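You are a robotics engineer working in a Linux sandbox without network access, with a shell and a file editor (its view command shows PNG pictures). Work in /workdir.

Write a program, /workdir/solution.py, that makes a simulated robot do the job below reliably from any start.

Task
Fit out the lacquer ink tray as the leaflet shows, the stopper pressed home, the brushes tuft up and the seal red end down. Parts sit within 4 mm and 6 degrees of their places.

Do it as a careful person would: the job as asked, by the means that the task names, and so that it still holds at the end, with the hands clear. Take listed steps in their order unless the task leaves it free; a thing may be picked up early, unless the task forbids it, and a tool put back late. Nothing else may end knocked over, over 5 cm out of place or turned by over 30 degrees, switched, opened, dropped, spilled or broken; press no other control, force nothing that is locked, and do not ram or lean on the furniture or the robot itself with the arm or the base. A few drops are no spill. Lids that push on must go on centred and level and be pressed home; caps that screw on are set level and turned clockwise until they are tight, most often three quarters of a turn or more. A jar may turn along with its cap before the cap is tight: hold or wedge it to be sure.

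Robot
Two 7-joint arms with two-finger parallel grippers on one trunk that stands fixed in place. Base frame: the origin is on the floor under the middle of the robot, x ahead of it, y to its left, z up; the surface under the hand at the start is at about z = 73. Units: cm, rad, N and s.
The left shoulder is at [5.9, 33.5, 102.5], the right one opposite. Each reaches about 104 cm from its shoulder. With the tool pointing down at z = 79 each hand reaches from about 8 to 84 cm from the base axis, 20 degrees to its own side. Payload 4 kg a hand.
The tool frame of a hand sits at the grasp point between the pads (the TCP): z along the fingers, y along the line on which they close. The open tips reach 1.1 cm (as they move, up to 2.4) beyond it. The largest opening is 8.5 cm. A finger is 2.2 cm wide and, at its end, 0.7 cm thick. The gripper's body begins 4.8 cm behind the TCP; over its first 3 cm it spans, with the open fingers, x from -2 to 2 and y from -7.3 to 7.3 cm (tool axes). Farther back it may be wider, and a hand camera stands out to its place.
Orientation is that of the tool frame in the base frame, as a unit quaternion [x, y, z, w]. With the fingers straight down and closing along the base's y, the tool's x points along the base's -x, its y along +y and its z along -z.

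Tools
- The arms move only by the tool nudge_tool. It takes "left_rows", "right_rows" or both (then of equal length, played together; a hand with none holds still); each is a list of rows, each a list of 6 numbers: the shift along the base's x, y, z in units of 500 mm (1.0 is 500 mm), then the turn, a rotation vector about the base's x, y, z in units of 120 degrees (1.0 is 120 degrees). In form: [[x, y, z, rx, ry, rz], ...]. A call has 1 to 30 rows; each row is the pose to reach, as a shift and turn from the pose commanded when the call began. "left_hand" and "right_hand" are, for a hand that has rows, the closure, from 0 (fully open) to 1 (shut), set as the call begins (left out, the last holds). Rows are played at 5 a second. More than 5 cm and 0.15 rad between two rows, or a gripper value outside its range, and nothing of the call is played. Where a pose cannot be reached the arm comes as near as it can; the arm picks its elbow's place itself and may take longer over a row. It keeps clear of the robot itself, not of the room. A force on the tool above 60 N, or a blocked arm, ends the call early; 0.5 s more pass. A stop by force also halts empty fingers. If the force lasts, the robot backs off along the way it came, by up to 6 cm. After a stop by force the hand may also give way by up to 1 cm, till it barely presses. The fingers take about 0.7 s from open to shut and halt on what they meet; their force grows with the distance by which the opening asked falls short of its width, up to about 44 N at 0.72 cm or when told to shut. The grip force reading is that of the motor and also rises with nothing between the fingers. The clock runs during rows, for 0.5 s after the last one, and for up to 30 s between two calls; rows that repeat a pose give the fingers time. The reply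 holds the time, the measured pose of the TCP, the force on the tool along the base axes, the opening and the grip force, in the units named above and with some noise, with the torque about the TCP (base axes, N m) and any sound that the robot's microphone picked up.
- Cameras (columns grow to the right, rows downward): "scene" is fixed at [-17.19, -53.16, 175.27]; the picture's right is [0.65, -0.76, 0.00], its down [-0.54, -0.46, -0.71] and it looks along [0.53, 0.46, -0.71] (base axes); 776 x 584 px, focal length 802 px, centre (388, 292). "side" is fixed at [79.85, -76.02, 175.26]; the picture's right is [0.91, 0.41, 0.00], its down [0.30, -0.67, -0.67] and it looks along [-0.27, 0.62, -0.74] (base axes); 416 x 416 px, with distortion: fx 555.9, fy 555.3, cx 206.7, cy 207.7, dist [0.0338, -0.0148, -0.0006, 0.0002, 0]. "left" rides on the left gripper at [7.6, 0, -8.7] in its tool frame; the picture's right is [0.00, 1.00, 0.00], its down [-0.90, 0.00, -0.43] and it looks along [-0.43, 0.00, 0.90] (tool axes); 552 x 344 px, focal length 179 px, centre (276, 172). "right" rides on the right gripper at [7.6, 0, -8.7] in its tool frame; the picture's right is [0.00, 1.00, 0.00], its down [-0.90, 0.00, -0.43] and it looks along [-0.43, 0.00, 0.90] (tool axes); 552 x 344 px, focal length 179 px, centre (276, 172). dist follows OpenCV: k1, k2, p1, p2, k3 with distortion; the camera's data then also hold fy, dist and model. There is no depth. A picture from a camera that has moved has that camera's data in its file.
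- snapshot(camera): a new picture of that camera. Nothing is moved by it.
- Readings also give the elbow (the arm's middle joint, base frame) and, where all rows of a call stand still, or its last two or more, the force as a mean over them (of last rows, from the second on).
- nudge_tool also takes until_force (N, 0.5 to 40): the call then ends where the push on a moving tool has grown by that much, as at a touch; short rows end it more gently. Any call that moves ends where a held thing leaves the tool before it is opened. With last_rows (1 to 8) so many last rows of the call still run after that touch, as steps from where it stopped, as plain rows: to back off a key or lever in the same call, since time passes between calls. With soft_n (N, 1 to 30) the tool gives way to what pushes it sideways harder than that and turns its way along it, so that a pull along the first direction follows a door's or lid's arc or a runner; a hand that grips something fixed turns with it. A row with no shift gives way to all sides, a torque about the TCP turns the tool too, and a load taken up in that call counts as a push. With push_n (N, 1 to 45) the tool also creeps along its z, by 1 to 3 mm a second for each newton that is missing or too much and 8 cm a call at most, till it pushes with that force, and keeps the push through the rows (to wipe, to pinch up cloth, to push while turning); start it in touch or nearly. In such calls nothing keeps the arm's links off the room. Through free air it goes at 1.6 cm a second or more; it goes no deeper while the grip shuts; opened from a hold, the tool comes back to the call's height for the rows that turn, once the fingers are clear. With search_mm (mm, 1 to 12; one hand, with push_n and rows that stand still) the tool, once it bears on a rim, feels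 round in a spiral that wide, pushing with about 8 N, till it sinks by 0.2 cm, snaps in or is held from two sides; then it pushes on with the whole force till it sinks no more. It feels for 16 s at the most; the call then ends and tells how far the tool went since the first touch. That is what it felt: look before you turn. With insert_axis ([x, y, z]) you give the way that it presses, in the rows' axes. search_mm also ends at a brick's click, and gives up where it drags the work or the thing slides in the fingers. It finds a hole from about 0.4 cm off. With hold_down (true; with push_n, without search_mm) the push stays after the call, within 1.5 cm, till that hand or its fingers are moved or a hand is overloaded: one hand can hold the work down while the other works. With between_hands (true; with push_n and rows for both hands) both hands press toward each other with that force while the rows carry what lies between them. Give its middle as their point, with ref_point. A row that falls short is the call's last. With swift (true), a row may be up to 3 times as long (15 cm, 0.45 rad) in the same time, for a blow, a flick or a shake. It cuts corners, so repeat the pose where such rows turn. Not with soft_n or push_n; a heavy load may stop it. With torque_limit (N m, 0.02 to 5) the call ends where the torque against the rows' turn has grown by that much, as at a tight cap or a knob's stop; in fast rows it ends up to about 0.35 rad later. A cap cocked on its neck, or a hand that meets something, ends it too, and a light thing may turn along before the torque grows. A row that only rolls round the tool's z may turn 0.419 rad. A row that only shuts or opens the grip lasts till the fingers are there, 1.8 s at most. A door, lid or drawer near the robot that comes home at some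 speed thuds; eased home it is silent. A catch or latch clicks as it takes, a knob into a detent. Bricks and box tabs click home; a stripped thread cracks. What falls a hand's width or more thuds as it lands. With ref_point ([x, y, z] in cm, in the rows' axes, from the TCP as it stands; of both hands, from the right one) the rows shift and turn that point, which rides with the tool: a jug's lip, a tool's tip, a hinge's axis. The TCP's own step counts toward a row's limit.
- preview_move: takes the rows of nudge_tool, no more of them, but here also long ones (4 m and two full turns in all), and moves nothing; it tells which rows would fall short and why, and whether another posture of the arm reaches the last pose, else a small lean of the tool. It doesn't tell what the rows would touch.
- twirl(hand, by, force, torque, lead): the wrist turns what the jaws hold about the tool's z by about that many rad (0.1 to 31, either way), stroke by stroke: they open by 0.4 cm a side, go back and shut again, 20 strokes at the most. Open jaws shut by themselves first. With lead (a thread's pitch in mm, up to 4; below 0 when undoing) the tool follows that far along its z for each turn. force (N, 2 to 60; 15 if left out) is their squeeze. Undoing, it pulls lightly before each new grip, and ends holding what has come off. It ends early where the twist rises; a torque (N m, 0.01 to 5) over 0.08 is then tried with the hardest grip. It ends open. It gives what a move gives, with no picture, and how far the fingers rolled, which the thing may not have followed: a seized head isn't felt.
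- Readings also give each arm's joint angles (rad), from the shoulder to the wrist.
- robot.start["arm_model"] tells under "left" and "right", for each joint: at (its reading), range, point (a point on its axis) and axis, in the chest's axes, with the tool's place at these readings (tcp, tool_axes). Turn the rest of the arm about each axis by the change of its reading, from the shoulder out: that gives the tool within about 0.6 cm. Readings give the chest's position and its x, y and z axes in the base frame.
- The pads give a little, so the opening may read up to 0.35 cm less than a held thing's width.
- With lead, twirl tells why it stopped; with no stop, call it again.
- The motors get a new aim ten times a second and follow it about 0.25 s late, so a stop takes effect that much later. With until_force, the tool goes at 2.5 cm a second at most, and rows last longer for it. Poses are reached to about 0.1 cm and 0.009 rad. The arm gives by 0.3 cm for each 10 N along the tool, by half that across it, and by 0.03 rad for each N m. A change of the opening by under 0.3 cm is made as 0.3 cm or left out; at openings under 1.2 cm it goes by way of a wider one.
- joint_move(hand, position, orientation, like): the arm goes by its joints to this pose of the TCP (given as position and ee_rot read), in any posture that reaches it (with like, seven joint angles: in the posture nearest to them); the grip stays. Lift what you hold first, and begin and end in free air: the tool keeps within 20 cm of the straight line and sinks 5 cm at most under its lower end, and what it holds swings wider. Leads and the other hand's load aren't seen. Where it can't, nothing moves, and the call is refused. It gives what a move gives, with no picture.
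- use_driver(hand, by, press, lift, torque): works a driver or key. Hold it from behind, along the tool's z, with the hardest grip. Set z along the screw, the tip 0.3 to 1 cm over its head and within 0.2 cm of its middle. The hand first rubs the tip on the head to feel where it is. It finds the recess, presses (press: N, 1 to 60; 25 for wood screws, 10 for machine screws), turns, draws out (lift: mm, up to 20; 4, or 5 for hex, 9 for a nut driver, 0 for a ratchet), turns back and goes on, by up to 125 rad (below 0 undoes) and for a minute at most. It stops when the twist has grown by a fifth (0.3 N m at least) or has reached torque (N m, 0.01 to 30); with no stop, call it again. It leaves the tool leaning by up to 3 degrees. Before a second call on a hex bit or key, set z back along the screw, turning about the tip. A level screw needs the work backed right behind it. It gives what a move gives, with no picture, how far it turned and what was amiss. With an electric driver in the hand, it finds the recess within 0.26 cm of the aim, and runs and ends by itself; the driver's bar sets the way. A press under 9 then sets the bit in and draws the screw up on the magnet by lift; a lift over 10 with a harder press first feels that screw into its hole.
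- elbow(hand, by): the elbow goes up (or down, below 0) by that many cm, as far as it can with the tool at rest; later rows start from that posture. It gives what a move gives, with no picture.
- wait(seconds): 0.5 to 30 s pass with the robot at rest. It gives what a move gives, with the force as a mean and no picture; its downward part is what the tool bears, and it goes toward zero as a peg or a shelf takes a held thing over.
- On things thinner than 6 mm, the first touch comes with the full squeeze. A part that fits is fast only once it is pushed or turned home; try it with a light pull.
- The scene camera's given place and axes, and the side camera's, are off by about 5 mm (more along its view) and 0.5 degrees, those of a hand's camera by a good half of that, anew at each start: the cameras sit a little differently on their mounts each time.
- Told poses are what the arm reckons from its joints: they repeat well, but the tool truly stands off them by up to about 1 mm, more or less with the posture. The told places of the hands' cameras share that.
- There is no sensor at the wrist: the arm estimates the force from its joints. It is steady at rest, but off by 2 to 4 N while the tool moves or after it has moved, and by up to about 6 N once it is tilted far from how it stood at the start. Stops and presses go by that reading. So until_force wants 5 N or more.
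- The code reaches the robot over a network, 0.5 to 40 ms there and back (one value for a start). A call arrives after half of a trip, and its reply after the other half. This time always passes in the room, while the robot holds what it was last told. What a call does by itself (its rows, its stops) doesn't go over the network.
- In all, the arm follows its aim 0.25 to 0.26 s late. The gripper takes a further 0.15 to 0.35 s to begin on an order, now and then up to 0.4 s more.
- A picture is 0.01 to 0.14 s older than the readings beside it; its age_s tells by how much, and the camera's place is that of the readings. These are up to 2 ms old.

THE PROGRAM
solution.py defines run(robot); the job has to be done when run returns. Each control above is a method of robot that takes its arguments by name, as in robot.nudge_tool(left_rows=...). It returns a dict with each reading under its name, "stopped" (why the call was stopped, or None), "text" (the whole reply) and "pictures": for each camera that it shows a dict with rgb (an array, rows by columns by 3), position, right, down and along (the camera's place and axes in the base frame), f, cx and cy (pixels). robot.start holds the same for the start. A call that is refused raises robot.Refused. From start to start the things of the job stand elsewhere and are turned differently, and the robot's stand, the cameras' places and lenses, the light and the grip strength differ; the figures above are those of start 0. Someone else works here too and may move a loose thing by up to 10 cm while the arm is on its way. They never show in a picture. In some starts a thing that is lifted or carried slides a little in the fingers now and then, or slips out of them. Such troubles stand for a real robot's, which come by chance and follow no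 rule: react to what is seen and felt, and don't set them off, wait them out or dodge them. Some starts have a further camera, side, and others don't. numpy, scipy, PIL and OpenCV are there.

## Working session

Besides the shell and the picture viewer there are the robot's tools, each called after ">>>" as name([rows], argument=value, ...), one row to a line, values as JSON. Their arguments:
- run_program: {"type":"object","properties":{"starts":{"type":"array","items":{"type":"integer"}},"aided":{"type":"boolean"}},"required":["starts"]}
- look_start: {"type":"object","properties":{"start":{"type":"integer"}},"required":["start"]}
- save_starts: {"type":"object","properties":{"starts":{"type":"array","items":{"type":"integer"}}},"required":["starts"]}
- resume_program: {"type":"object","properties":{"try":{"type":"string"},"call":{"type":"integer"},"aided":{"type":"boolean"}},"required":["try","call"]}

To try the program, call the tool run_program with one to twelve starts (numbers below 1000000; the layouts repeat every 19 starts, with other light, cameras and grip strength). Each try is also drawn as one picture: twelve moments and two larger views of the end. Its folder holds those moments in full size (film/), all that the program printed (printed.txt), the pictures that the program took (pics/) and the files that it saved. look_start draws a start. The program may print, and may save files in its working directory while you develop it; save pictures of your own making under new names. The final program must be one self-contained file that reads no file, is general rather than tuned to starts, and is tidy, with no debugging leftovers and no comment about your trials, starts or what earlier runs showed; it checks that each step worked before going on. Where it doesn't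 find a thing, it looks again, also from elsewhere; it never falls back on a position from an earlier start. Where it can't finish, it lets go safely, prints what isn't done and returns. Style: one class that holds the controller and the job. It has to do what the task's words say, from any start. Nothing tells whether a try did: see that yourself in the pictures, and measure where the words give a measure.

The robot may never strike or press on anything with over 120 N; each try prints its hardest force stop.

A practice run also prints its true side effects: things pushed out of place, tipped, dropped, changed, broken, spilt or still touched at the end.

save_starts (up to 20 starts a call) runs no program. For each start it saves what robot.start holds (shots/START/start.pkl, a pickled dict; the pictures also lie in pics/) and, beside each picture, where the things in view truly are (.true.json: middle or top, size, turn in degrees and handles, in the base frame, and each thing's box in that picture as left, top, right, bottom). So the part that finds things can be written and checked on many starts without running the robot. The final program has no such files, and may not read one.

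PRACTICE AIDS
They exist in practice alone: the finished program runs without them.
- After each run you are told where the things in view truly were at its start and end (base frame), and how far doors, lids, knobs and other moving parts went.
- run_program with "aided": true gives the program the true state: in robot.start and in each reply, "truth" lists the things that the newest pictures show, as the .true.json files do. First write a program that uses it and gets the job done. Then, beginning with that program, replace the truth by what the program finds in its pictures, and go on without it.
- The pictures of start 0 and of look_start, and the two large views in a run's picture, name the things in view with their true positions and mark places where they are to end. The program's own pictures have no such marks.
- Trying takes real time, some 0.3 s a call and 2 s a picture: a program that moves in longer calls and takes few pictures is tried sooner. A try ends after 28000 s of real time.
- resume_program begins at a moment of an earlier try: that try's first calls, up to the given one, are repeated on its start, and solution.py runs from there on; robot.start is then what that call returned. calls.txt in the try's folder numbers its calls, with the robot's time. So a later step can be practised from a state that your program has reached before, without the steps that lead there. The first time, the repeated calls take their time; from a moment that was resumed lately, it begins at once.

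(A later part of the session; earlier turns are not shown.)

```bash
cd /workdir && sed -n 270,606p src/f_job.py
```

```text
        for ground, attitude in itertools.product(grounds, part.attitudes):
            spin = len(part.symmetries) > 4 and abs(attitude[2, 2]) > 0.9
            yaws = [0] if spin else np.arange(0, 360, 6 if part.size.max() > 12 else 12)
            yaws = np.arange(-132, -45, 6) if name == "tray" else yaws
            trials += seeds(sights, part, [turn("z", yaw) @ laid(part, attitude) for yaw in yaws], ground, area,
                            count // 2 if trials else count)

        def promise(pose):
            totals = judge(clearest(sights, part, pose, 4), part, pose)
            usual = abs(abs(pose[2, 2]) - abs(part.attitudes[0][2, 2])) < 0.1
            level = np.allclose(levelled(part, pose), pose, atol=0.01)
            return merit(totals) / (totals[1] + totals[3] + 20) ** 0.75 * (0.7 + 0.15 * usual + 0.15 * level)

        trials = [polish(clearest(sights, part, pose, 2), part, pose, leeway(part, 0.7), floors, True, 3)
                  for pose in trials]
        best = max((settle(clearest(sights, part, pose, 4), part, pose, 0.4, floors)
                    for pose in sorted(trials, key=promise)[-(count + 2) // 3:]), key=promise)
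        return best, judge(clearest(sights, part, best, 4), part, best)

    def overlook(self, hand, yaw=0.0):
        """Looks down on this hand's half of the board from four places."""
        self.use(hand)
        views = []
        for outward, ahead in ((28, 0), (28, 15), (12, 15), (10, 0)):
            self.visit(self.board @ upright(-SIDE[hand] * outward, ahead, 24.0, 90 + yaw), FULL_GAP)
            views.append(self.look())
        return views

    def find_tray(self):
        """Finds the tray from where the hands stand, or else from further places."""
        views, places = [self.look(hand) for hand in SIDE], [(45.0, -12.0), (65.0, -5.0), (55.0, -30.0)]
        while True:
            pose, totals = self.find("tray", views, ((25, 85), (-35, 35)))
            if quality(totals) > SEEN:
                return flat(pose, TABLE_HEIGHT + BOARD)
            if not places:
                raise RuntimeError("the tray is not to be seen")
            self.use("left")
            self.use("right")
            self.visit(upright(*places.pop(0), 102.0))
            views.append(self.look())

    def correct_camera(self, views):
        """Learns the working camera's true place and its colours from these views of the board."""
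        self.cameras[self.hand] = calibrate(views, self.cameras[self.hand])
        for view in views:
            view.pose = view.tool @ self.cameras[self.hand]
        self.board_colours[self.hand] = np.median(np.vstack(
            [sight.view.colours[::2, ::2][sight.expected == 1] for sight in self.sights("tray", views)]), 0)
        for view in views:
            view.features = None

    def discover(self, names):
        """Finds these parts in turn in the survey's views. Returns how much of the pictures they explain together."""
        self.poses = {name: pose for name, pose in self.poses.items() if name not in names}
        self.missing.difference_update(names)
        explained = 0.0
        for name in names:
            self.poses[name], totals = self.find(name, self.survey_views, self.board_area())
            self.since[name], explained = 0, explained + merit(totals)
            if quality(totals) < GLIMPSED:
                self.missing.add(name)
        return explained

    def survey(self):
        """Finds the tray, corrects both cameras, and finds all the parts. One divider can pass for the other."""
        self.poses["tray"], self.since["tray"] = self.find_tray(), 0
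        self.lay_board(self.poses["tray"])
        for hand in SIDE:
            views = self.overlook(hand)
            self.visit(self.board @ upright(0.0, -3.0, 12.0, 90 + 170 * SIDE[hand]))
            views.append(self.look())
            self.correct_camera(views)
            self.survey_views += views
        pose = settle(self.sights("tray", self.survey_views), self.parts["tray"], self.board, 0.5, self.floors("tray"))
        self.poses["tray"] = flat(pose, self.board[2, 3])
        self.lay_board(self.poses["tray"])
        self.discover(list(self.parts)[1:])
        self.discover(max(itertools.permutations(("short divider", "long divider")), key=self.discover))
        for name in sorted(self.missing):
            self.locate(name)

    def board_area(self):
        return around(carry(self.board, np.array([2.5, 4.0, 0.0])), 22.0, 38.0)

    def peek(self, name, earlier=(), wide=False):
        """Looks at a thing, or widely at the ground round it, from a telling side unlike the earlier views."""
        part, pose, relief = self.parts[name], self.poses[name], self.relief(without=name)
        if wide:
            pose = shift(z=self.board[2, 3] - carry(pose, part.middle)[2]) @ pose
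        target, aspects = carry(pose, part.middle), pose[:3, :3] @ part.aspects.T
        options = [(yaw, rise, lean, stretch) for yaw in range(0, 360, 15) for rise in (25, 40, 55, 70)
                   for lean in (0, 20, 40) if -30 < 65 - rise - lean < 16 for stretch in (1.0, 1.25, 1.6, 2.0, 2.6)]
        tools = np.array([upright(0, 0, 0, yaw, lean) for yaw, _, lean, _ in options])
        ways = np.array([-(turn("z", yaw) @ turn("y", rise))[:3, 0] for yaw, rise, _, _ in options])
        stretches = np.array(options)[:, 3]
        eyes = ways * stretches[:, None] * (22.0 if wide else max(9.0, 0.75 * part.size.max()))
        tools[:, :3, 3] = target + eyes - carry(tools, self.cameras["left"][:3, 3])
        cost = 3 * np.log(stretches) - (4 * ways[:, 2] if wide else 3 * (ways @ aspects).max(1))
        local = carry(inverse(tools @ self.cameras["left"]) @ pose, part.edges.points[::7])
        cost += 8 * ((abs(local[..., :2] / local[..., 2:] - (0.0, -0.3)) > (1.3, 0.6)).any(-1)).mean(-1)
        cost += sum(2 * (ways @ unit(view.pose[:3, 3] - target)) ** 6 for view in earlier)
        cost += 4 * (headroom(widened(relief, 0.3), target + np.linspace(0.1, 1, 30)[:, None] * eyes[:, None]) < 0)
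        points = carry(np.float32(tools), np.vstack(gripper_points(LOOK_GAP)[1:]))
        cost[headroom(widened(self.relief(), 1.5), points) < (6.0 if wide else 1.5)] = np.inf
        self.travel(self.choose(tools, cost), LOOK_GAP)
        return self.look()

    def nearest(self, name, count):
        """The sights of the newest view and of the nearest other ones that were taken since a thing last moved."""
        *older, newest = self.recent(name)
        middle = carry(self.poses[name], self.parts[name].middle)
        older = [view for view in older if angle(middle - view.pose[:3, 3], view.pose[:3, 2]) < 42]
        older.sort(key=lambda view: np.linalg.norm(middle - view.pose[:3, 3]))
        return self.sights(name, [newest, *older[:count - 1]])

    def track(self, name):
        """Fits a thing anew with the newest view. Returns whether that shows it, at its place or moved from it."""
        part, pose, floors, sights = self.parts[name], self.poses[name], self.floors(name), self.nearest(name, 3)
        found, _ = self.find(name, [sights[0].view], around(carry(pose, part.middle), 11.0, 11.0), 3)
        guesses = [pose, found] if 0.4 < apart(part, pose, found) < 1.5 else [pose]
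        if part.size.max() < 3.0:
            spot = shift(*carry(pose, part.middle)[:2], pose[2, 3])
            guesses += [spot @ turn("z", yaw) @ laid(part, part.attitudes[0]) for yaw in range(0, 360, 45)]
            guesses += [spot @ laid(part, attitude) for attitude in part.attitudes[1:]]
        guesses = [polish(sights, part, each, leeway(part, 0.3), floors, True, 4) for each in guesses]
        pose = settle(sights, part, fittest(sights, part, guesses), 0.3, floors)
        seen = fittest(sights[:1], part, [settle(sights[:1], part, pose, 0.5, floors), found])
        nudged = align(sights[:1], part, pose, springs([0.1] * 3 + [0.5] * 3))
        joint, alone = (judge(sights[:1], part, each) for each in (nudged, seen))
        if not (borne_out(joint) or borne_out(alone)):
            return False
        if (quality(alone) > quality(joint) + 0.15 or not borne_out(joint)) and apart(part, pose, seen) > 0.3:
            pose, self.since[name] = seen, sights[0].view.number
        twins = (pose @ np.array([np.eye(4), *part.twins])[:, None] @ part.symmetries).reshape(-1, 4, 4)
        self.put(name, twins[(twins * self.poses[name])[:, :3, :3].sum((1, 2)).argmax()])
        return True

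    def search(self, name, earlier_searches):
        """Looks for a missing thing: at first round its last place, then all over the board from changing sides."""
        self.since[name] = max(self.since[name], self.count - 1)
        if not earlier_searches:
            self.peek(name, [self.peek(name, wide=True)], wide=True)
            area = around(carry(self.poses[name], self.parts[name].middle), 14.0, 14.0)
            pose, totals = self.find(name, self.recent(name), area, SEARCH_TRIALS)
        if earlier_searches or quality(totals) < SEEN:
            for hand in SIDE:
                self.overlook(hand, (0.0, 60.0, -60.0)[earlier_searches % 3])
            pose, totals = self.find(name, self.recent(name), self.board_area(), SEARCH_TRIALS)
        if quality(totals) > GLIMPSED:
            self.put(name, pose)
            self.missing.discard(name)

    def resolve(self, name, trust=0.0):
        """Chooses among a thing's pose and its twins. Returns whether the choice is clear."""
        pose, clear = likeliest(self.nearest(name, 3), self.parts[name], self.poses[name], trust)
        self.put(name, pose)
        return clear

    def locate(self, name):
        """Looks at a thing from close by, from several sides if need be, until its pose is beyond doubt."""
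        views, searches = [], 0
        while name not in self.missing or searches < 3:
            if name in self.missing:
                self.search(name, searches)
                views, searches = [], searches + 1
                continue
            views.append(self.peek(name, views or self.views[-1:]))
            if not self.track(name):
                self.missing.add(name)
            elif self.resolve(name) or len(views) == 3:
                return
        raise RuntimeError(f"the {name} is not to be found")

    # ---- planning

    def seat(self, name):
        return self.poses[self.parts[name].host] @ self.parts[name].seat

    def transfer(self, name, source, target, allowance=GRAZE, skew=np.eye(4)):
        """The best way to take a part at one pose and let go of it at another, or up to the allowance above.

        With a skew the fingers come turned, to reach further or to find room, and the part follows as they shut.
        """
        part, relief = self.parts[name], self.relief(without=name)
        frames = [squared(part, pose) @ part.symmetries for pose in (source, target)]
        sites = [site_of(relief, placed(pose, part.solids)) for pose in (source, target)]
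        best, allowances = None, (GRAZE, allowance)
        for pinch, hand in itertools.product(part.pinches, SIDE):
            grasps, own = grasps_of(part, pinch)
            pads = shift(z=fingertip(pinch.width) - 0.7)
            skews = pads @ skew @ inverse(pads), np.eye(4)
            ends = [self.discomfort(hand, poses @ grasps[:, grasps.shape[1] // 2, None] @ each)
                    for poses, each in zip(frames, skews)]
            turns, places = np.nonzero(np.isfinite(own + sum(table.min(1) for table in ends)[:, None]))
            grasps, own, ends = grasps[turns, places], own[turns, places], [table[turns] for table in ends]
            for table, poses, each, site, drop in zip(ends, frames, skews, sites, allowances):
                tips = carry(np.float32(grasps @ each), gripper_points(pinch.width)[0]).reshape(-1, 3)
                room = headroom(site.shut, carry(np.float32(poses), tips).reshape(len(poses), len(own), 16, 3))
                table[room.T < 0.12 - drop] = np.inf

            def examine(end, rows, columns):
                tools = frames[end][columns] @ grasps[rows] @ skews[end]
                cost, gaps, _ = fit_at(sites[end], tools, pinch.width, allowances[end])
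                beyond = np.isinf(postures(hand, tools)[1] + postures(hand, shift(z=HOVER) @ tools)[1])
                return np.where(beyond, np.inf, cost), gaps, tools

            found = cheapest(own, ends, lambda *index: examine(*index)[0], best.cost if best else np.inf)
            if found:
                cost, row, columns = found
                _, (gap,), (tool,) = examine(0, [row], columns[:1])
                best = SimpleNamespace(cost=cost, hand=hand, tool=tool, gap=gap, pinch=pinch, grasp=grasps[row],
                                       target=target, allowance=allowance, skew=skew)
        return best

    def resting_places(self, name, slenderness=6.0):
        """Poses on the bare board, well clear of all else, in which a part can be set down and is not too slender."""
        part, relief = self.parts[name], self.relief(without=name)
        room = CELL * cv2.distanceTransform(np.uint8(abs(relief - self.board[2, 3]) < 0.05), cv2.DIST_L2, 5)
        spot = RELIEF_ORIGIN + CELL * np.array(np.unravel_index(room.argmax(), room.shape))
        attitudes = {tuple(np.round((attitude @ twin)[2, :3], 1) + 0.0): attitude @ twin
                     for twin in (*part.twins, np.eye(4)) for attitude in part.attitudes}
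        poses = [shift(*spot, self.board[2, 3]) @ turn("z", yaw) @ laid(part, attitude)
                 for attitude in attitudes.values() if abs(attitude[2, :3]) @ part.size < slenderness * part.size.min()
                 for yaw in range(0, 360, 45)]
        return [pose for pose in poses if headroom(relief, carry(pose, part.edges.points)) > -0.05]

    def plan(self, name):
        """The next transfer of a part, if any: into its seat, or to a place from which it is better to take."""
        source, seat, allowance = self.poses[name], self.seat(name), self.parts[name].allowance
        rolls = [turn("x", roll) for roll in (0, -8, 8, -16, 16)]
        direct = next(filter(None, (self.transfer(name, source, seat, allowance, roll) for roll in rolls)), None)
        if direct and (direct.cost < 6.5 or name in self.staged):
            return direct
        stages = []
        for place in self.resting_places(name):
            onward = self.transfer(name, place, seat, allowance)
            if onward or angle(place[2, :3], source[2, :3]) < 35:
                stages.append((onward.cost if onward else np.inf, place))
        stages.sort(key=lambda stage: stage[0])
        for skew in [turn("z", twist) for twist in (0, -20, 20, -35, 35)] + rolls[1:]:
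            for cost, place in stages:
                if direct and direct.cost < cost + 1.5:
                    break
                first = self.transfer(name, source, place, GRAZE, skew)
                if first and not (direct and direct.cost < first.cost + 1.5):
                    return first
            if direct:
                break
        return direct

    def shoving(self, name):
        """The pose of the tool behind a part, and the way from there, for a push after which it is easy to take."""
        part, pose, relief = self.parts[name], self.poses[name], self.relief(without=name)
        points, centre, site = carry(pose, part.edges.points), carry(pose, part.balance), site_of(relief, [])
        level, narrowed = heights(relief, centre), widened(relief, -0.1)
        x, y = pose[:2, part.size.argmax()] if part.size.max() > 6.0 else self.board[:2, 0]
        fingers = np.array([upright(side, 0.0, 0.15, yaw, lean) @ shift(-0.7 * np.sign(lean), 0.0, -fingertip(0.0))
                            for side in (-0.8, -0.4, 0.0, 0.4, 0.8) for yaw in (0, 180) for lean in range(-45, 46, 15)])
        options = [(np.inf, None, None)]
        for heading in np.degrees(np.arctan2(y, x)) + np.arange(0, 360, 90):
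            frame = shift(*centre[:2], level) @ turn("z", heading)
            starts = frame @ shift(y=carry(inverse(frame), points)[:, 1].min() - 0.7 - SHOVE_LEAD) @ fingers
            cramped, costs = np.min([self.discomfort(hand, starts) for hand in SIDE], 0), []
            for way in np.outer(np.arange(0.0, 16.0, SHOVE_LEAD), frame[:3, 1]):
                cramped[np.isinf(fit_at(site, shift(*way) @ starts, 0.0, 0.0)[0])] = np.inf
                if (cramped.min() == np.inf or headroom(narrowed, points + way) < -0.15
                        or heights(relief, centre + way + frame[:3, 1]) < level - 0.1):
                    break
                grasp = self.transfer(name, shift(*way) @ pose, shift(*way) @ pose) if way.any() else None
                costs.append(grasp.cost + 0.3 * len(costs) if grasp else np.inf)
                options.append((max(costs[-2:]) + cramped.min(), starts[cramped.argmin()], way))
        cost, start, way = min(options, key=lambda option: option[0])
        if cost == np.inf:
            raise RuntimeError("the fingers cannot take it where it lies")
        return self.choose(start[None], 0.0), way + SHOVE_LEAD * unit(way)

    def placing(self, targets, allowance):
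        """The best of these poses for the part as it is held, with the opening and the height for letting go."""
        part, relief, options = self.parts[self.held], self.relief(), []
        for target in targets:
            tools = target @ part.symmetries @ inverse(self.hold)
            cost, gaps, drops = fit_at(site_of(relief, placed(target, part.solids)), tools, self.width, allowance)
            cost += self.discomfort(self.hand, tools)
            best = cost.argmin()
            options.append(SimpleNamespace(cost=cost[best], target=target, symmetry=part.symmetries[best],
                                           gap=gaps[best], drop=drops[best]))
        if not options or min(option.cost for option in options) == np.inf:
            raise RuntimeError("it cannot be set down as it is held")
        return min(options, key=lambda option: option.cost)

    # ---- handling

    def approach(self, name):
        """Brings the open hand over a part, and plans anew until a look from there bears the plan out."""
        plan = self.plan(name)
        for count in range(6):
            before = self.poses[name]
            if plan:
                self.use(plan.hand)
                self.travel(shift(z=HOVER) @ plan.tool, plan.gap)
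                self.look()
                if not self.track(name):
                    self.missing.add(name)
            else:
                self.shove(name)
            if not plan or name in self.missing or apart(self.parts[name], before, self.poses[name]) > 0.8:
                self.locate(name)
                plan = self.plan(name)
                continue
            self.resolve(name, CLEAR)
            plan = self.transfer(name, self.poses[name], plan.target, plan.allowance, plan.skew) or self.plan(name)
            if plan and plan.hand == self.hand and (count or self.at(shift(z=HOVER) @ plan.tool, 0.7, 0.1)):
                return plan
        raise RuntimeError("it does not stay in its place")

    def take(self, name, plan):
        """Grips a part as planned and lifts it a little."""
        above, width = shift(z=HOVER) @ plan.tool, plan.pinch.width
        if not self.at(above, 0.7, 0.1):
            self.travel(above, plan.gap)
        if abs(self.gap() - plan.gap) > 0.3:
            self.grip(plan.gap)
        self.trim(above, 0.2)
        idle = self.force()[2]
        if not self.glide(plan.tool, until_force=8.0) and self.force()[2] < idle + 6.0:
            self.trim(plan.tool, 0.14)
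        if self.tool()[2, 3] > plan.tool[2, 3] + 0.25 or self.force()[2] > idle + 10.0:
            raise RuntimeError("the fingers met something on their way down")
        off = difference(np.eye(4), inverse(self.tool()) @ plan.tool)
        self.since[name] = self.count
        self.missing.add(name)
        self.clasp(width - 0.35, width + 0.35 if plan.skew[0, 0] == 1 else plan.gap - 0.2)
        self.missing.discard(name)
        self.held, self.width = name, round(self.gap(), 1)
        self.hold = self.grasp = rigid(off * (1, 0, 1, 0, 1, 0)) @ inverse(plan.grasp)
        self.glide(shift(z=1.5) @ self.tool(), 0.8)
```

```bash
cd /workdir && cat src/d_finder.py
```

```text
def likelihood(features, material):
    """The logarithm of how well each colour fits the material."""
    mean, spread = np.split(np.array(COLOURS[material]), 2)
    red, yellow = unit(mean[1:])
    whiten = np.array([[1, 0, 0], [0, red, yellow], [0, -yellow, red]]) / spread[:, None]
    scores = cv2.transform(features, np.c_[whiten, -whiten @ mean] / 2)
    return -3.5 * cv2.log(cv2.transform(scores * scores, np.ones((1, 4)))) - np.float32(np.log(spread.prod()))


def lighting(view, expected, usual):
    """The colour that the light gives the board at each pixel, told from the bare board and table nearby."""
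    means = np.float32([colour[:3] for colour in COLOURS.values()])
    colours = view.colours[::4, ::4] - means[expected[::2, ::2]] + means[1]
    field = np.broadcast_to(np.float32(usual), colours.shape)
    for tolerance, reach in ((2.0, 40), (1.0, 9)):
        misfit = (((colours - field) / (0.4, 0.04, 0.05) / tolerance) ** 2).sum(2, keepdims=True)
        weight = np.float32(np.isin(expected[::2, ::2, None], (1, 2)) / (1 + misfit) ** 2)
        sums = cv2.GaussianBlur(np.dstack([weight * (colours - field), weight]), (0, 0), reach)
        field = field + sums[..., :3] / (sums[..., 3:] + 0.04)
    return cv2.resize(field, view.shape[::-1])


def sight_of(view, layers, model, board_colour):
    """What a view tells about a model, given the rendered layers of everything else.

    It has the depth that covers each pixel, the same with the borders of other things covered too, and for
    each of the model's materials how much better it explains each pixel than what is expected there.
    """
    depths = np.stack([depth for depth, _ in layers])
    expected = np.take_along_axis(np.stack([material for _, material in layers]), depths.argmin(0)[None], 0)[0]
    cover = cv2.erode(depths.min(0), np.ones((3, 3))) + 0.3
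    cover[[0, -1]] = cover[:, [0, -1]] = 0
    borders = cv2.morphologyEx(expected, cv2.MORPH_GRADIENT, np.ones((3, 3))) > 0
    paper, table = (np.uint8(expected == MATERIALS.index(material)) for material in ("paper", "table"))
    borders |= cv2.dilate(paper, np.ones((7, 7))) & cv2.dilate(table, np.ones((7, 7))) > 0
    if view.features is None:
        view.features = view.colours - lighting(view, expected, board_colour) + np.float32(COLOURS["board"][:3])
        view.best = np.max([likelihood(view.features, material) for material in MATERIALS], 0)
    background, regions, evidence = view.best - 2, {}, {}
    for index in np.unique(expected):
        region = cv2.resize(np.uint8(expected == index), view.shape[::-1], interpolation=cv2.INTER_NEAREST)
        region = regions[MATERIALS[index]] = cv2.dilate(region, np.ones((3, 3))) > 0
        known = likelihood(view.features[region][None], MATERIALS[index])[0] if index else view.best[region] - 0.5
        background[region] = np.maximum(background[region], known)
    for index in np.unique(model.faces.materials):
        evidence[index] = np.clip(likelihood(view.features, MATERIALS[index]) - background, -2, 2)
        for material in set(regions).intersection(LOOK_ALIKES.get(MATERIALS[index], ())):
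            evidence[index][regions[material]] = np.minimum(evidence[index][regions[material]], 0.4)
    return SimpleNamespace(view=view, cover=cover, edge_cover=np.where(borders, 0, cover), evidence=evidence,
                           expected=expected)


def exposed(model, pose, eye):
    """Which of the model's face points can be seen from this place."""
    eye = carry(inverse(pose), eye)
    rays = model.faces.points - eye
    shown = (rays * model.faces.normals).sum(1) < 0
    if len(model.solids) > 1:
        shown[shown] = np.min([strike(solid, eye, rays[shown])[0] for solid in model.solids], 0) > 0.995
    return shown


def witness(sight, model, pose):
    """The face and edge points that a view can tell about, for poses near this one."""
    eye = sight.view.pose[:3, 3]
    faces, edges = exposed(model, pose, eye), outline(model, pose, eye)
    distance = np.linalg.norm(carry(pose, model.middle) - eye)
    return SimpleNamespace(sight=sight, distance=distance, weight=20 / max(distance, 12),
                           points=model.faces.points[faces], normals=model.faces.normals[faces],
                           materials=model.faces.materials[faces], area=model.faces.area,
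                           edges=model.edges.points[edges], along=model.edges.along[edges],
                           lengths=model.edges.length[edges])


def bearings(eyes, points, directions):
    """How far each point is from each eye, and the cosine between its direction and the way there."""
    ranges = np.sqrt((eyes ** 2).sum(1)[:, None] - 2 * eyes @ points.T + (points ** 2).sum(1))
    return ranges, (eyes @ directions.T - (points * directions).sum(1)) / ranges


def support(witnesses, poses):
    """For each pose: the colour evidence and its area, and the length of edges found and looked for.

    Areas and lengths count as large as they appear, so a pose gains nothing by filling the same pixels otherwise.
    """
    totals = np.zeros((4, len(poses)))
    for each in witnesses:
        view, cover = each.sight.view, each.sight.cover
        eyes = carry(inverse(poses), view.pose[:3, 3])
        if len(each.points):
            pixels, depths = project(view, each.points, poses)
            ranges, cosines = bearings(eyes, each.points, each.normals)
            area = each.weight * each.area * (each.distance / ranges) ** 2 * np.maximum(cosines, 0)
            area *= unhidden(cover, pixels, depths)
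            for index in np.unique(each.materials):
                pick = each.materials == index
                totals[0] += (sample(each.sight.evidence[index], pixels[:, pick]) * area[:, pick]).sum(1)
            totals[1] += area.sum(1)
        if len(each.edges):
            pixels, depths = project(view, each.edges, poses)
            run = project(view, each.edges + 0.03 * each.along, poses)[0] - pixels
            tensor, (x, y) = sample(view.tensor, pixels), np.moveaxis(unit(run), -1, 0)
            across = tensor[..., 0] * y * y + tensor[..., 1] * x * x - 2 * tensor[..., 2] * x * y
            along = tensor[..., 0] + tensor[..., 1] - across
            ranges, cosines = bearings(eyes, each.edges, each.along)
            length = each.weight * each.lengths * each.distance / ranges * np.sqrt(1.0001 - cosines ** 2)
            length *= unhidden(each.sight.edge_cover, pixels, depths)
            totals[2] += (length * across / (across + 3 * along + EDGE_CONTRAST ** 2)).sum(1)
            totals[3] += length.sum(1)
    return totals


def merit(totals):
    return totals[0] + 1.5 * (totals[2] - 0.2 * totals[3])


def judge(sights, model, pose):
    return support([witness(sight, model, pose) for sight in sights], pose[None])[:, 0]


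def fittest(sights, model, poses):
    return max(poses, key=lambda pose: merit(judge(sights, model, pose)))


def quality(totals, trust=0.0):
    """How well colours and edges bear a pose out, from about 0 to 1. Trust counts as so much of a good fit."""
    return (totals[0] / 2 + totals[2] + 0.6 * trust) / (totals[1] + totals[3] + 1 + trust)


def borne_out(totals):
    """Whether a pose fits well, or at least its edges do where the colours say little."""
    return quality(totals) > SEEN or quality(totals) > 0.15 and totals[2] > 0.65 * totals[3] + 1.5


def shape_score(model, sight, pose):
    return merit(judge([sight], model, pose))


def mark_score(sign, sight, pose):
    """How well a view shows a mark at this pose; below 0 where it should but doesn't."""
    def fine(values):
        return unit((values - cv2.GaussianBlur(values, (0, 0), 3.5)).ravel())

    view, matches = sight.view, []
    slant = angle(view.pose[:3, 3] - pose[:3, 3], pose[:3, 2])
    for x, y in itertools.product(np.linspace(-0.12, 0.12, 5), repeat=2):
        pixels, depths = project(view, sign.points, pose @ shift(x, y))
        if unhidden(sight.cover, pixels, depths).mean() < 0.9 or slant > 72:
            return 0.0
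        matches.append(fine(sample(view.colours, pixels) @ sign.colour) @ fine(sign.pattern))
    return 10 * (max(matches) - 0.25)


def notch_score(model, window, sight, pose):
    """How well a view shows a divider at this pose, above all its notch, which differs from the wood on both sides."""
    side = unit(carry(inverse(pose), sight.view.pose[:3, 3]) - window)[1]
    points = window + np.stack(np.meshgrid(np.linspace(-1.2, 1.2, 25), [0.29 * np.sign(side)], [-0.18, 0, 0.18]), -1)[0]
    pixels, depths = project(sight.view, points, pose)
    if abs(side) < 0.2 or unhidden(sight.cover, pixels, depths).mean() < 0.9:
        return shape_score(model, sight, pose)
    colours = cv2.blur(sample(sight.view.colours, pixels).mean(1) * (1, 3, 3), (1, 4))
    contrast = ((colours[9:16] - colours[2:9]) * (colours[9:16] - colours[16:23])).sum(1).max()
    return shape_score(model, sight, pose) + 20 * (np.sqrt(max(contrast, 0.0)) - 0.1)


def overhang(view, rod, pose):
    """How far below its noted foot a rod seems to end: at the first step away from its own colour."""
    toward = unit(carry(inverse(pose), view.pose[:3, 3]) * (1, 1, 0))
    reaches = np.arange(-2.4, 3.2, 0.03)
    lanes = np.array([carry(turn("z", bearing), toward) for bearing in (-20, 0, 20)]) * (rod.size[0] / 2 - 0.04)
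    points = lanes[:, None] + np.outer(0.04 - reaches, (0, 0, 1))
    colours = sample(view.colours, project(view, points, pose)[0]).mean(0) * (1, 2, 2)
    steps = np.linalg.norm(np.roll(colours, 4, 0) - np.roll(colours, -4, 0), axis=1)
    foreign = np.maximum(np.linalg.norm(colours - np.median(colours[reaches < -1.2], 0), axis=1) - 0.25, 0)
    scores = np.tanh(steps / 0.25) - 0.1 * np.roll(np.minimum(foreign, 0.3).cumsum(), 8) - 0.35 * np.tanh(abs(reaches))
    peaks = steps >= np.maximum(np.roll(steps, 1), np.roll(steps, -1))
    peaks &= (reaches > -1.2) & (reaches < 2.9) & (scores > 0.1)
    return reaches[peaks][scores[peaks].argmax()] if peaks.any() else 0.0


def capped(ray):
    """The ray scaled so that the greater of its rise and its run is 1."""
    return ray / max(ray[2], np.hypot(*ray[:2]))


def footed(view, rod, pose, touched):
    """The pose of a held, upright rod with its foot where the view shows it.

    A foot that shows far too low has slid down the pads. Otherwise it is mostly nearer or farther than noted,
    all the more once a touch has told its height.
    """
    reach = overhang(view, rod, pose)
    share = 1.0 if touched else 0.85 * (reach < 0.55)
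    return shift(*reach * (share * capped((view.pose - pose)[:3, 3]) - (0, 0, 1))) @ pose


def slipped(sight, part, pose, pads, touched):
    """The likeliest pose of a held part. Carried, it may have slid down the pads; touched, swivelled on them."""
    axis = sight.view.tool[:3, 1]
    slides, swivels = (grid.ravel() for grid in np.meshgrid(np.arange(0.0, 0.05 if touched else 2.5, 0.08),
                                                            [0.0] if part.tall else np.linspace(-1.0, 1.0, 21) ** 3))
    steps = np.c_[np.outer(slides, unit(axis * axis[2] - (0, 0, 1))), np.outer(swivels * 1.5 / part.size.max(), axis)]
    trials = stepped(pose, steps, pads)
    totals = support([witness(sight, part, pose)], trials)
    doubt = (0.05 if touched else 0.14) * steps.any(1) + 0.2 * abs(swivels)
    return trials[(merit(totals) / (totals[1] + totals[3] + 1).mean() - doubt).argmax()]


def likeliest(sights, part, pose, trust=0.0):
    """The best of a pose and its twins, and whether it is clearly better than those unlike it.

    Twins that are unlike the pose must be better than that by the trust.
    """
    if not part.twins:
        return pose, True
    rivals = pose @ np.array([np.eye(4), *part.twins])
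    scores = np.array([sum(part.telltale(sight, rival) for sight in sights) for rival in rivals])
    alike = (rivals[:, None, :3, :3] * rivals[:, :3, :3]).sum((2, 3)) > 1 + 2 * np.cos(0.25)
    best = (scores + trust * alike[0]).argmax()
    return rivals[best], scores[best] - scores[~alike[best]].max() > CLEAR


def clearest(sights, model, pose, count):
    """The sights that show most of the model."""
    def shown(sight):
        pixels, depths = project(sight.view, model.edges.points, pose)
        return (unhidden(sight.cover, pixels, depths) / depths).sum()

    return sorted(sights, key=shown, reverse=True)[:count]


def rested(model, poses, floors):
    """The poses raised or lowered until they bear on what is under them."""
    points = carry(poses, np.vstack([model.edges.points[::2], model.faces.points[::3]]))
    poses = poses.copy()
    poses[:, 2, 3] += np.clip(0, -headroom(floors[0], points), -headroom(floors[1], points))
    return poses


def leeway(model, distance):
    """The shifts and turns (rad) that each move the model by about this distance."""
    arms = np.hypot(np.roll(model.size, 1), np.roll(model.size, 2)) / 2
    return np.r_[[distance] * 3, np.minimum(1.3 * distance / arms, 0.5 * distance)]


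def polish(sights, model, pose, spread, floors=None, level=False, rounds=9):
    """Climbs to the pose that suits the pictures best, by ever narrower random trials; if level, without tilting."""
    random, root, middle = np.random.default_rng(0), np.diag(spread), shift(*model.middle)
    for count in range(rounds):
        if count % 3 == 0:
            witnesses = [witness(sight, model, pose) for sight in sights]
        steps = random.standard_normal((90, 6)) @ root.T
        steps[0] = 0
        if level:
            steps[:, 3:] = np.outer(steps[:, 3:] @ pose[2, :3], pose[2, :3])
        trials = pose @ middle @ rigid(steps) @ inverse(middle)
        if floors is not None:
            trials = rested(model, trials, floors)
            steps[:, :3] = (inverse(pose @ middle) @ trials @ middle)[:, :3, 3]
        elite = steps[np.argsort(-merit(support(witnesses, trials)))[:14]]
        root = np.linalg.cholesky(0.7 * elite.T @ elite / len(elite) + 0.12 * root @ root.T)
        pose = pose @ middle @ rigid(elite.mean(0)) @ inverse(middle)
    return pose


def settle(sights, model, pose, reach, floors):
    """Fits a pose that is known to within the reach, level on its support unless the pictures speak against that."""
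    free = polish(sights, model, pose, leeway(model, reach), floors)
    level = fittest(sights, model, [polish(sights, model, levelled(model, each), leeway(model, reach), floors, True, 6)
                                    for each in (pose, free)])
    gaps = [headroom(floor, carry(level, model.edges.points)) for floor in floors]
    level = shift(z=-min(gaps, key=abs)) @ level
    level = align(sights, model, level, springs([0.3, 0.3, 0.03, 0.1, 0.1, 4]), (3, 2, 2))
    free = align(sights, model, free, springs([0.2] * 3 + [3] * 3), (3, 2, 2))
    tilted, even = (judge(sights, model, each) for each in (free, level))
    margin = (0.12 if gaps[0] - gaps[1] < 0.1 else 0.03) * (tilted[1] + tilted[3]) + len(sights)
    return free if merit(tilted) > merit(even) + margin else level


def apart(model, one, other):
    """How far the model's outside moves from one pose to the other."""
    return max(clearance(carry(inverse(b) @ a, model.corners), model.solids).max()
               for a, b in ((one, other), (other, one)))


def laid(model, attitude):
    """The attitude moved so that the model lies on the origin."""
    return shift(*-carry(attitude, model.middle)[:2], -carry(attitude, model.corners)[:, 2].min()) @ attitude


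def chart(sights, material, points):
    """How strongly the views speak for the material at each of these points; where none shows it, they don't."""
    total, weight = -1.0, 1.0
    for sight in sights:
        pixels, depths = project(sight.view, points)
        share = unhidden(sight.cover, pixels, depths - 1) * 20 / np.maximum(depths, 12)
        total, weight = total + share * sample(sight.evidence[material], pixels), weight + share
    return np.float32(np.maximum(total / weight, -0.7))


def around(point, depth, width):
    """The area that reaches this far from a point along the base's x and y."""
    return (point[0] - depth, point[0] + depth), (point[1] - width, point[1] + width)


def seeds(sights, model, attitudes, ground, area, count):
    """The likeliest places for a part that lies on the ground in one of these attitudes."""
    pitch = 0.4
    axes = [np.arange(low, high, pitch) for low, high in area]
    grid = np.stack(np.meshgrid(*axes, [0.0], indexing="ij"), -1)[:, :, 0]
    grid[..., 2] = heights(ground, grid)
    charts, scores = {}, []
    for attitude in attitudes:
        points = carry(attitude, model.faces.points - 0.1 * model.faces.normals)
        weights = np.clip(model.faces.normals @ attitude[2, :3] + 0.25, 0, 1)
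        keys = np.c_[np.round(points[:, 2] / 1.2).astype(int), model.faces.materials]
        reach, total = int(np.abs(points[:, :2]).max() / pitch) + 1, 0
        for level, index in np.unique(keys[weights > 0], axis=0):
            if (level, index) not in charts:
                charts[level, index] = chart(sights, index, grid + (0, 0, 1.2 * level))
            kernel, pick = np.zeros((2 * reach + 1,) * 2, np.float32), (keys == (level, index)).all(1)
            np.add.at(kernel, tuple(np.round(points[pick, :2] / pitch).astype(int).T + reach), weights[pick])
            total = total + cv2.filter2D(charts[level, index], -1, kernel, borderType=cv2.BORDER_REPLICATE)
        scores.append(total)
    chosen, best, peaks = np.argmax(scores, 0), np.max(scores, 0), []
    best[abs(grid[..., 2] - TABLE_HEIGHT) > 10] = -np.inf
    for _ in range(count):
        peak = np.unravel_index(best.argmax(), best.shape)
        peaks.append(shift(*grid[peak]) @ attitudes[chosen[peak]])
        near = abs(carry(inverse(peaks[-1]), grid) - model.middle) < model.size / 2 + 1.0
        best[near.all(-1)] = -np.inf
    return peaks


def levelled(model, pose):
    """The pose turned about the model's middle into the nearest attitude in which it can lie."""
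    ups = np.array([(attitude @ twin)[2, :3] for attitude in model.attitudes for twin in (np.eye(4), *model.twins)])
    if len(model.symmetries) > 4:
        bearing = np.degrees(np.arctan2(pose[2, 1], pose[2, 0]))
        ups = carry(turn("z", bearing), np.c_[np.hypot(ups[:, 0], ups[:, 1]), 0 * ups[:, 2], ups[:, 2]])
    else:
        ups = carry(model.symmetries, ups).reshape(-1, 3)
    up = pose[:3, :3] @ ups[(ups @ pose[2, :3]).argmax()]
    lean = unit(np.cross(up, (0, 0, 1))) * np.arccos(min(up[2], 1.0))
    return stepped(pose, np.r_[0, 0, 0, lean], carry(pose, model.middle))


def squared(model, pose):
    """A round model spun about its axis so that its y is level or, if it stands, along the base's y."""
    if len(model.symmetries) <= 4:
        return pose
    row = pose[0 if abs(pose[2, 2]) > 0.995 else 2]
    return pose @ turn("z", np.degrees(np.arctan2(row[1], row[0])))


def calibrate(views, camera):
    """The true place of a hand's camera in the tool's frame, told by the open gripper in these views.

    In their mean the gripper stays sharp while all else is washed out.
    """
    mean = SimpleNamespace(**{**vars(views[0]), "pose": camera, "image": np.mean([view.image for view in views], 0)})
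    sight = SimpleNamespace(view=mean, cover=np.pad(np.full(np.array(mean.shape) // 2 - 2, 99.0, np.float32), 1))

    def agreement(pose):
        offsets, weights = edge_terms(sight, GRIPPER_OUTLINE, pose, 2)[:, 6:].T
        return weights @ (abs(offsets) < 1) / (weights.sum() + 20)

    poses = [align([sight], GRIPPER_OUTLINE, shift(*start), springs([0.3] * 6), (30, 30, 20, 20, 12, 8, 5, 3, 2, 2),
                   np.eye(4), camera[:3, 3]) for start in itertools.product((-0.4, 0.0, 0.4), repeat=3)]
    return inverse(max(poses, key=agreement)) @ camera
```

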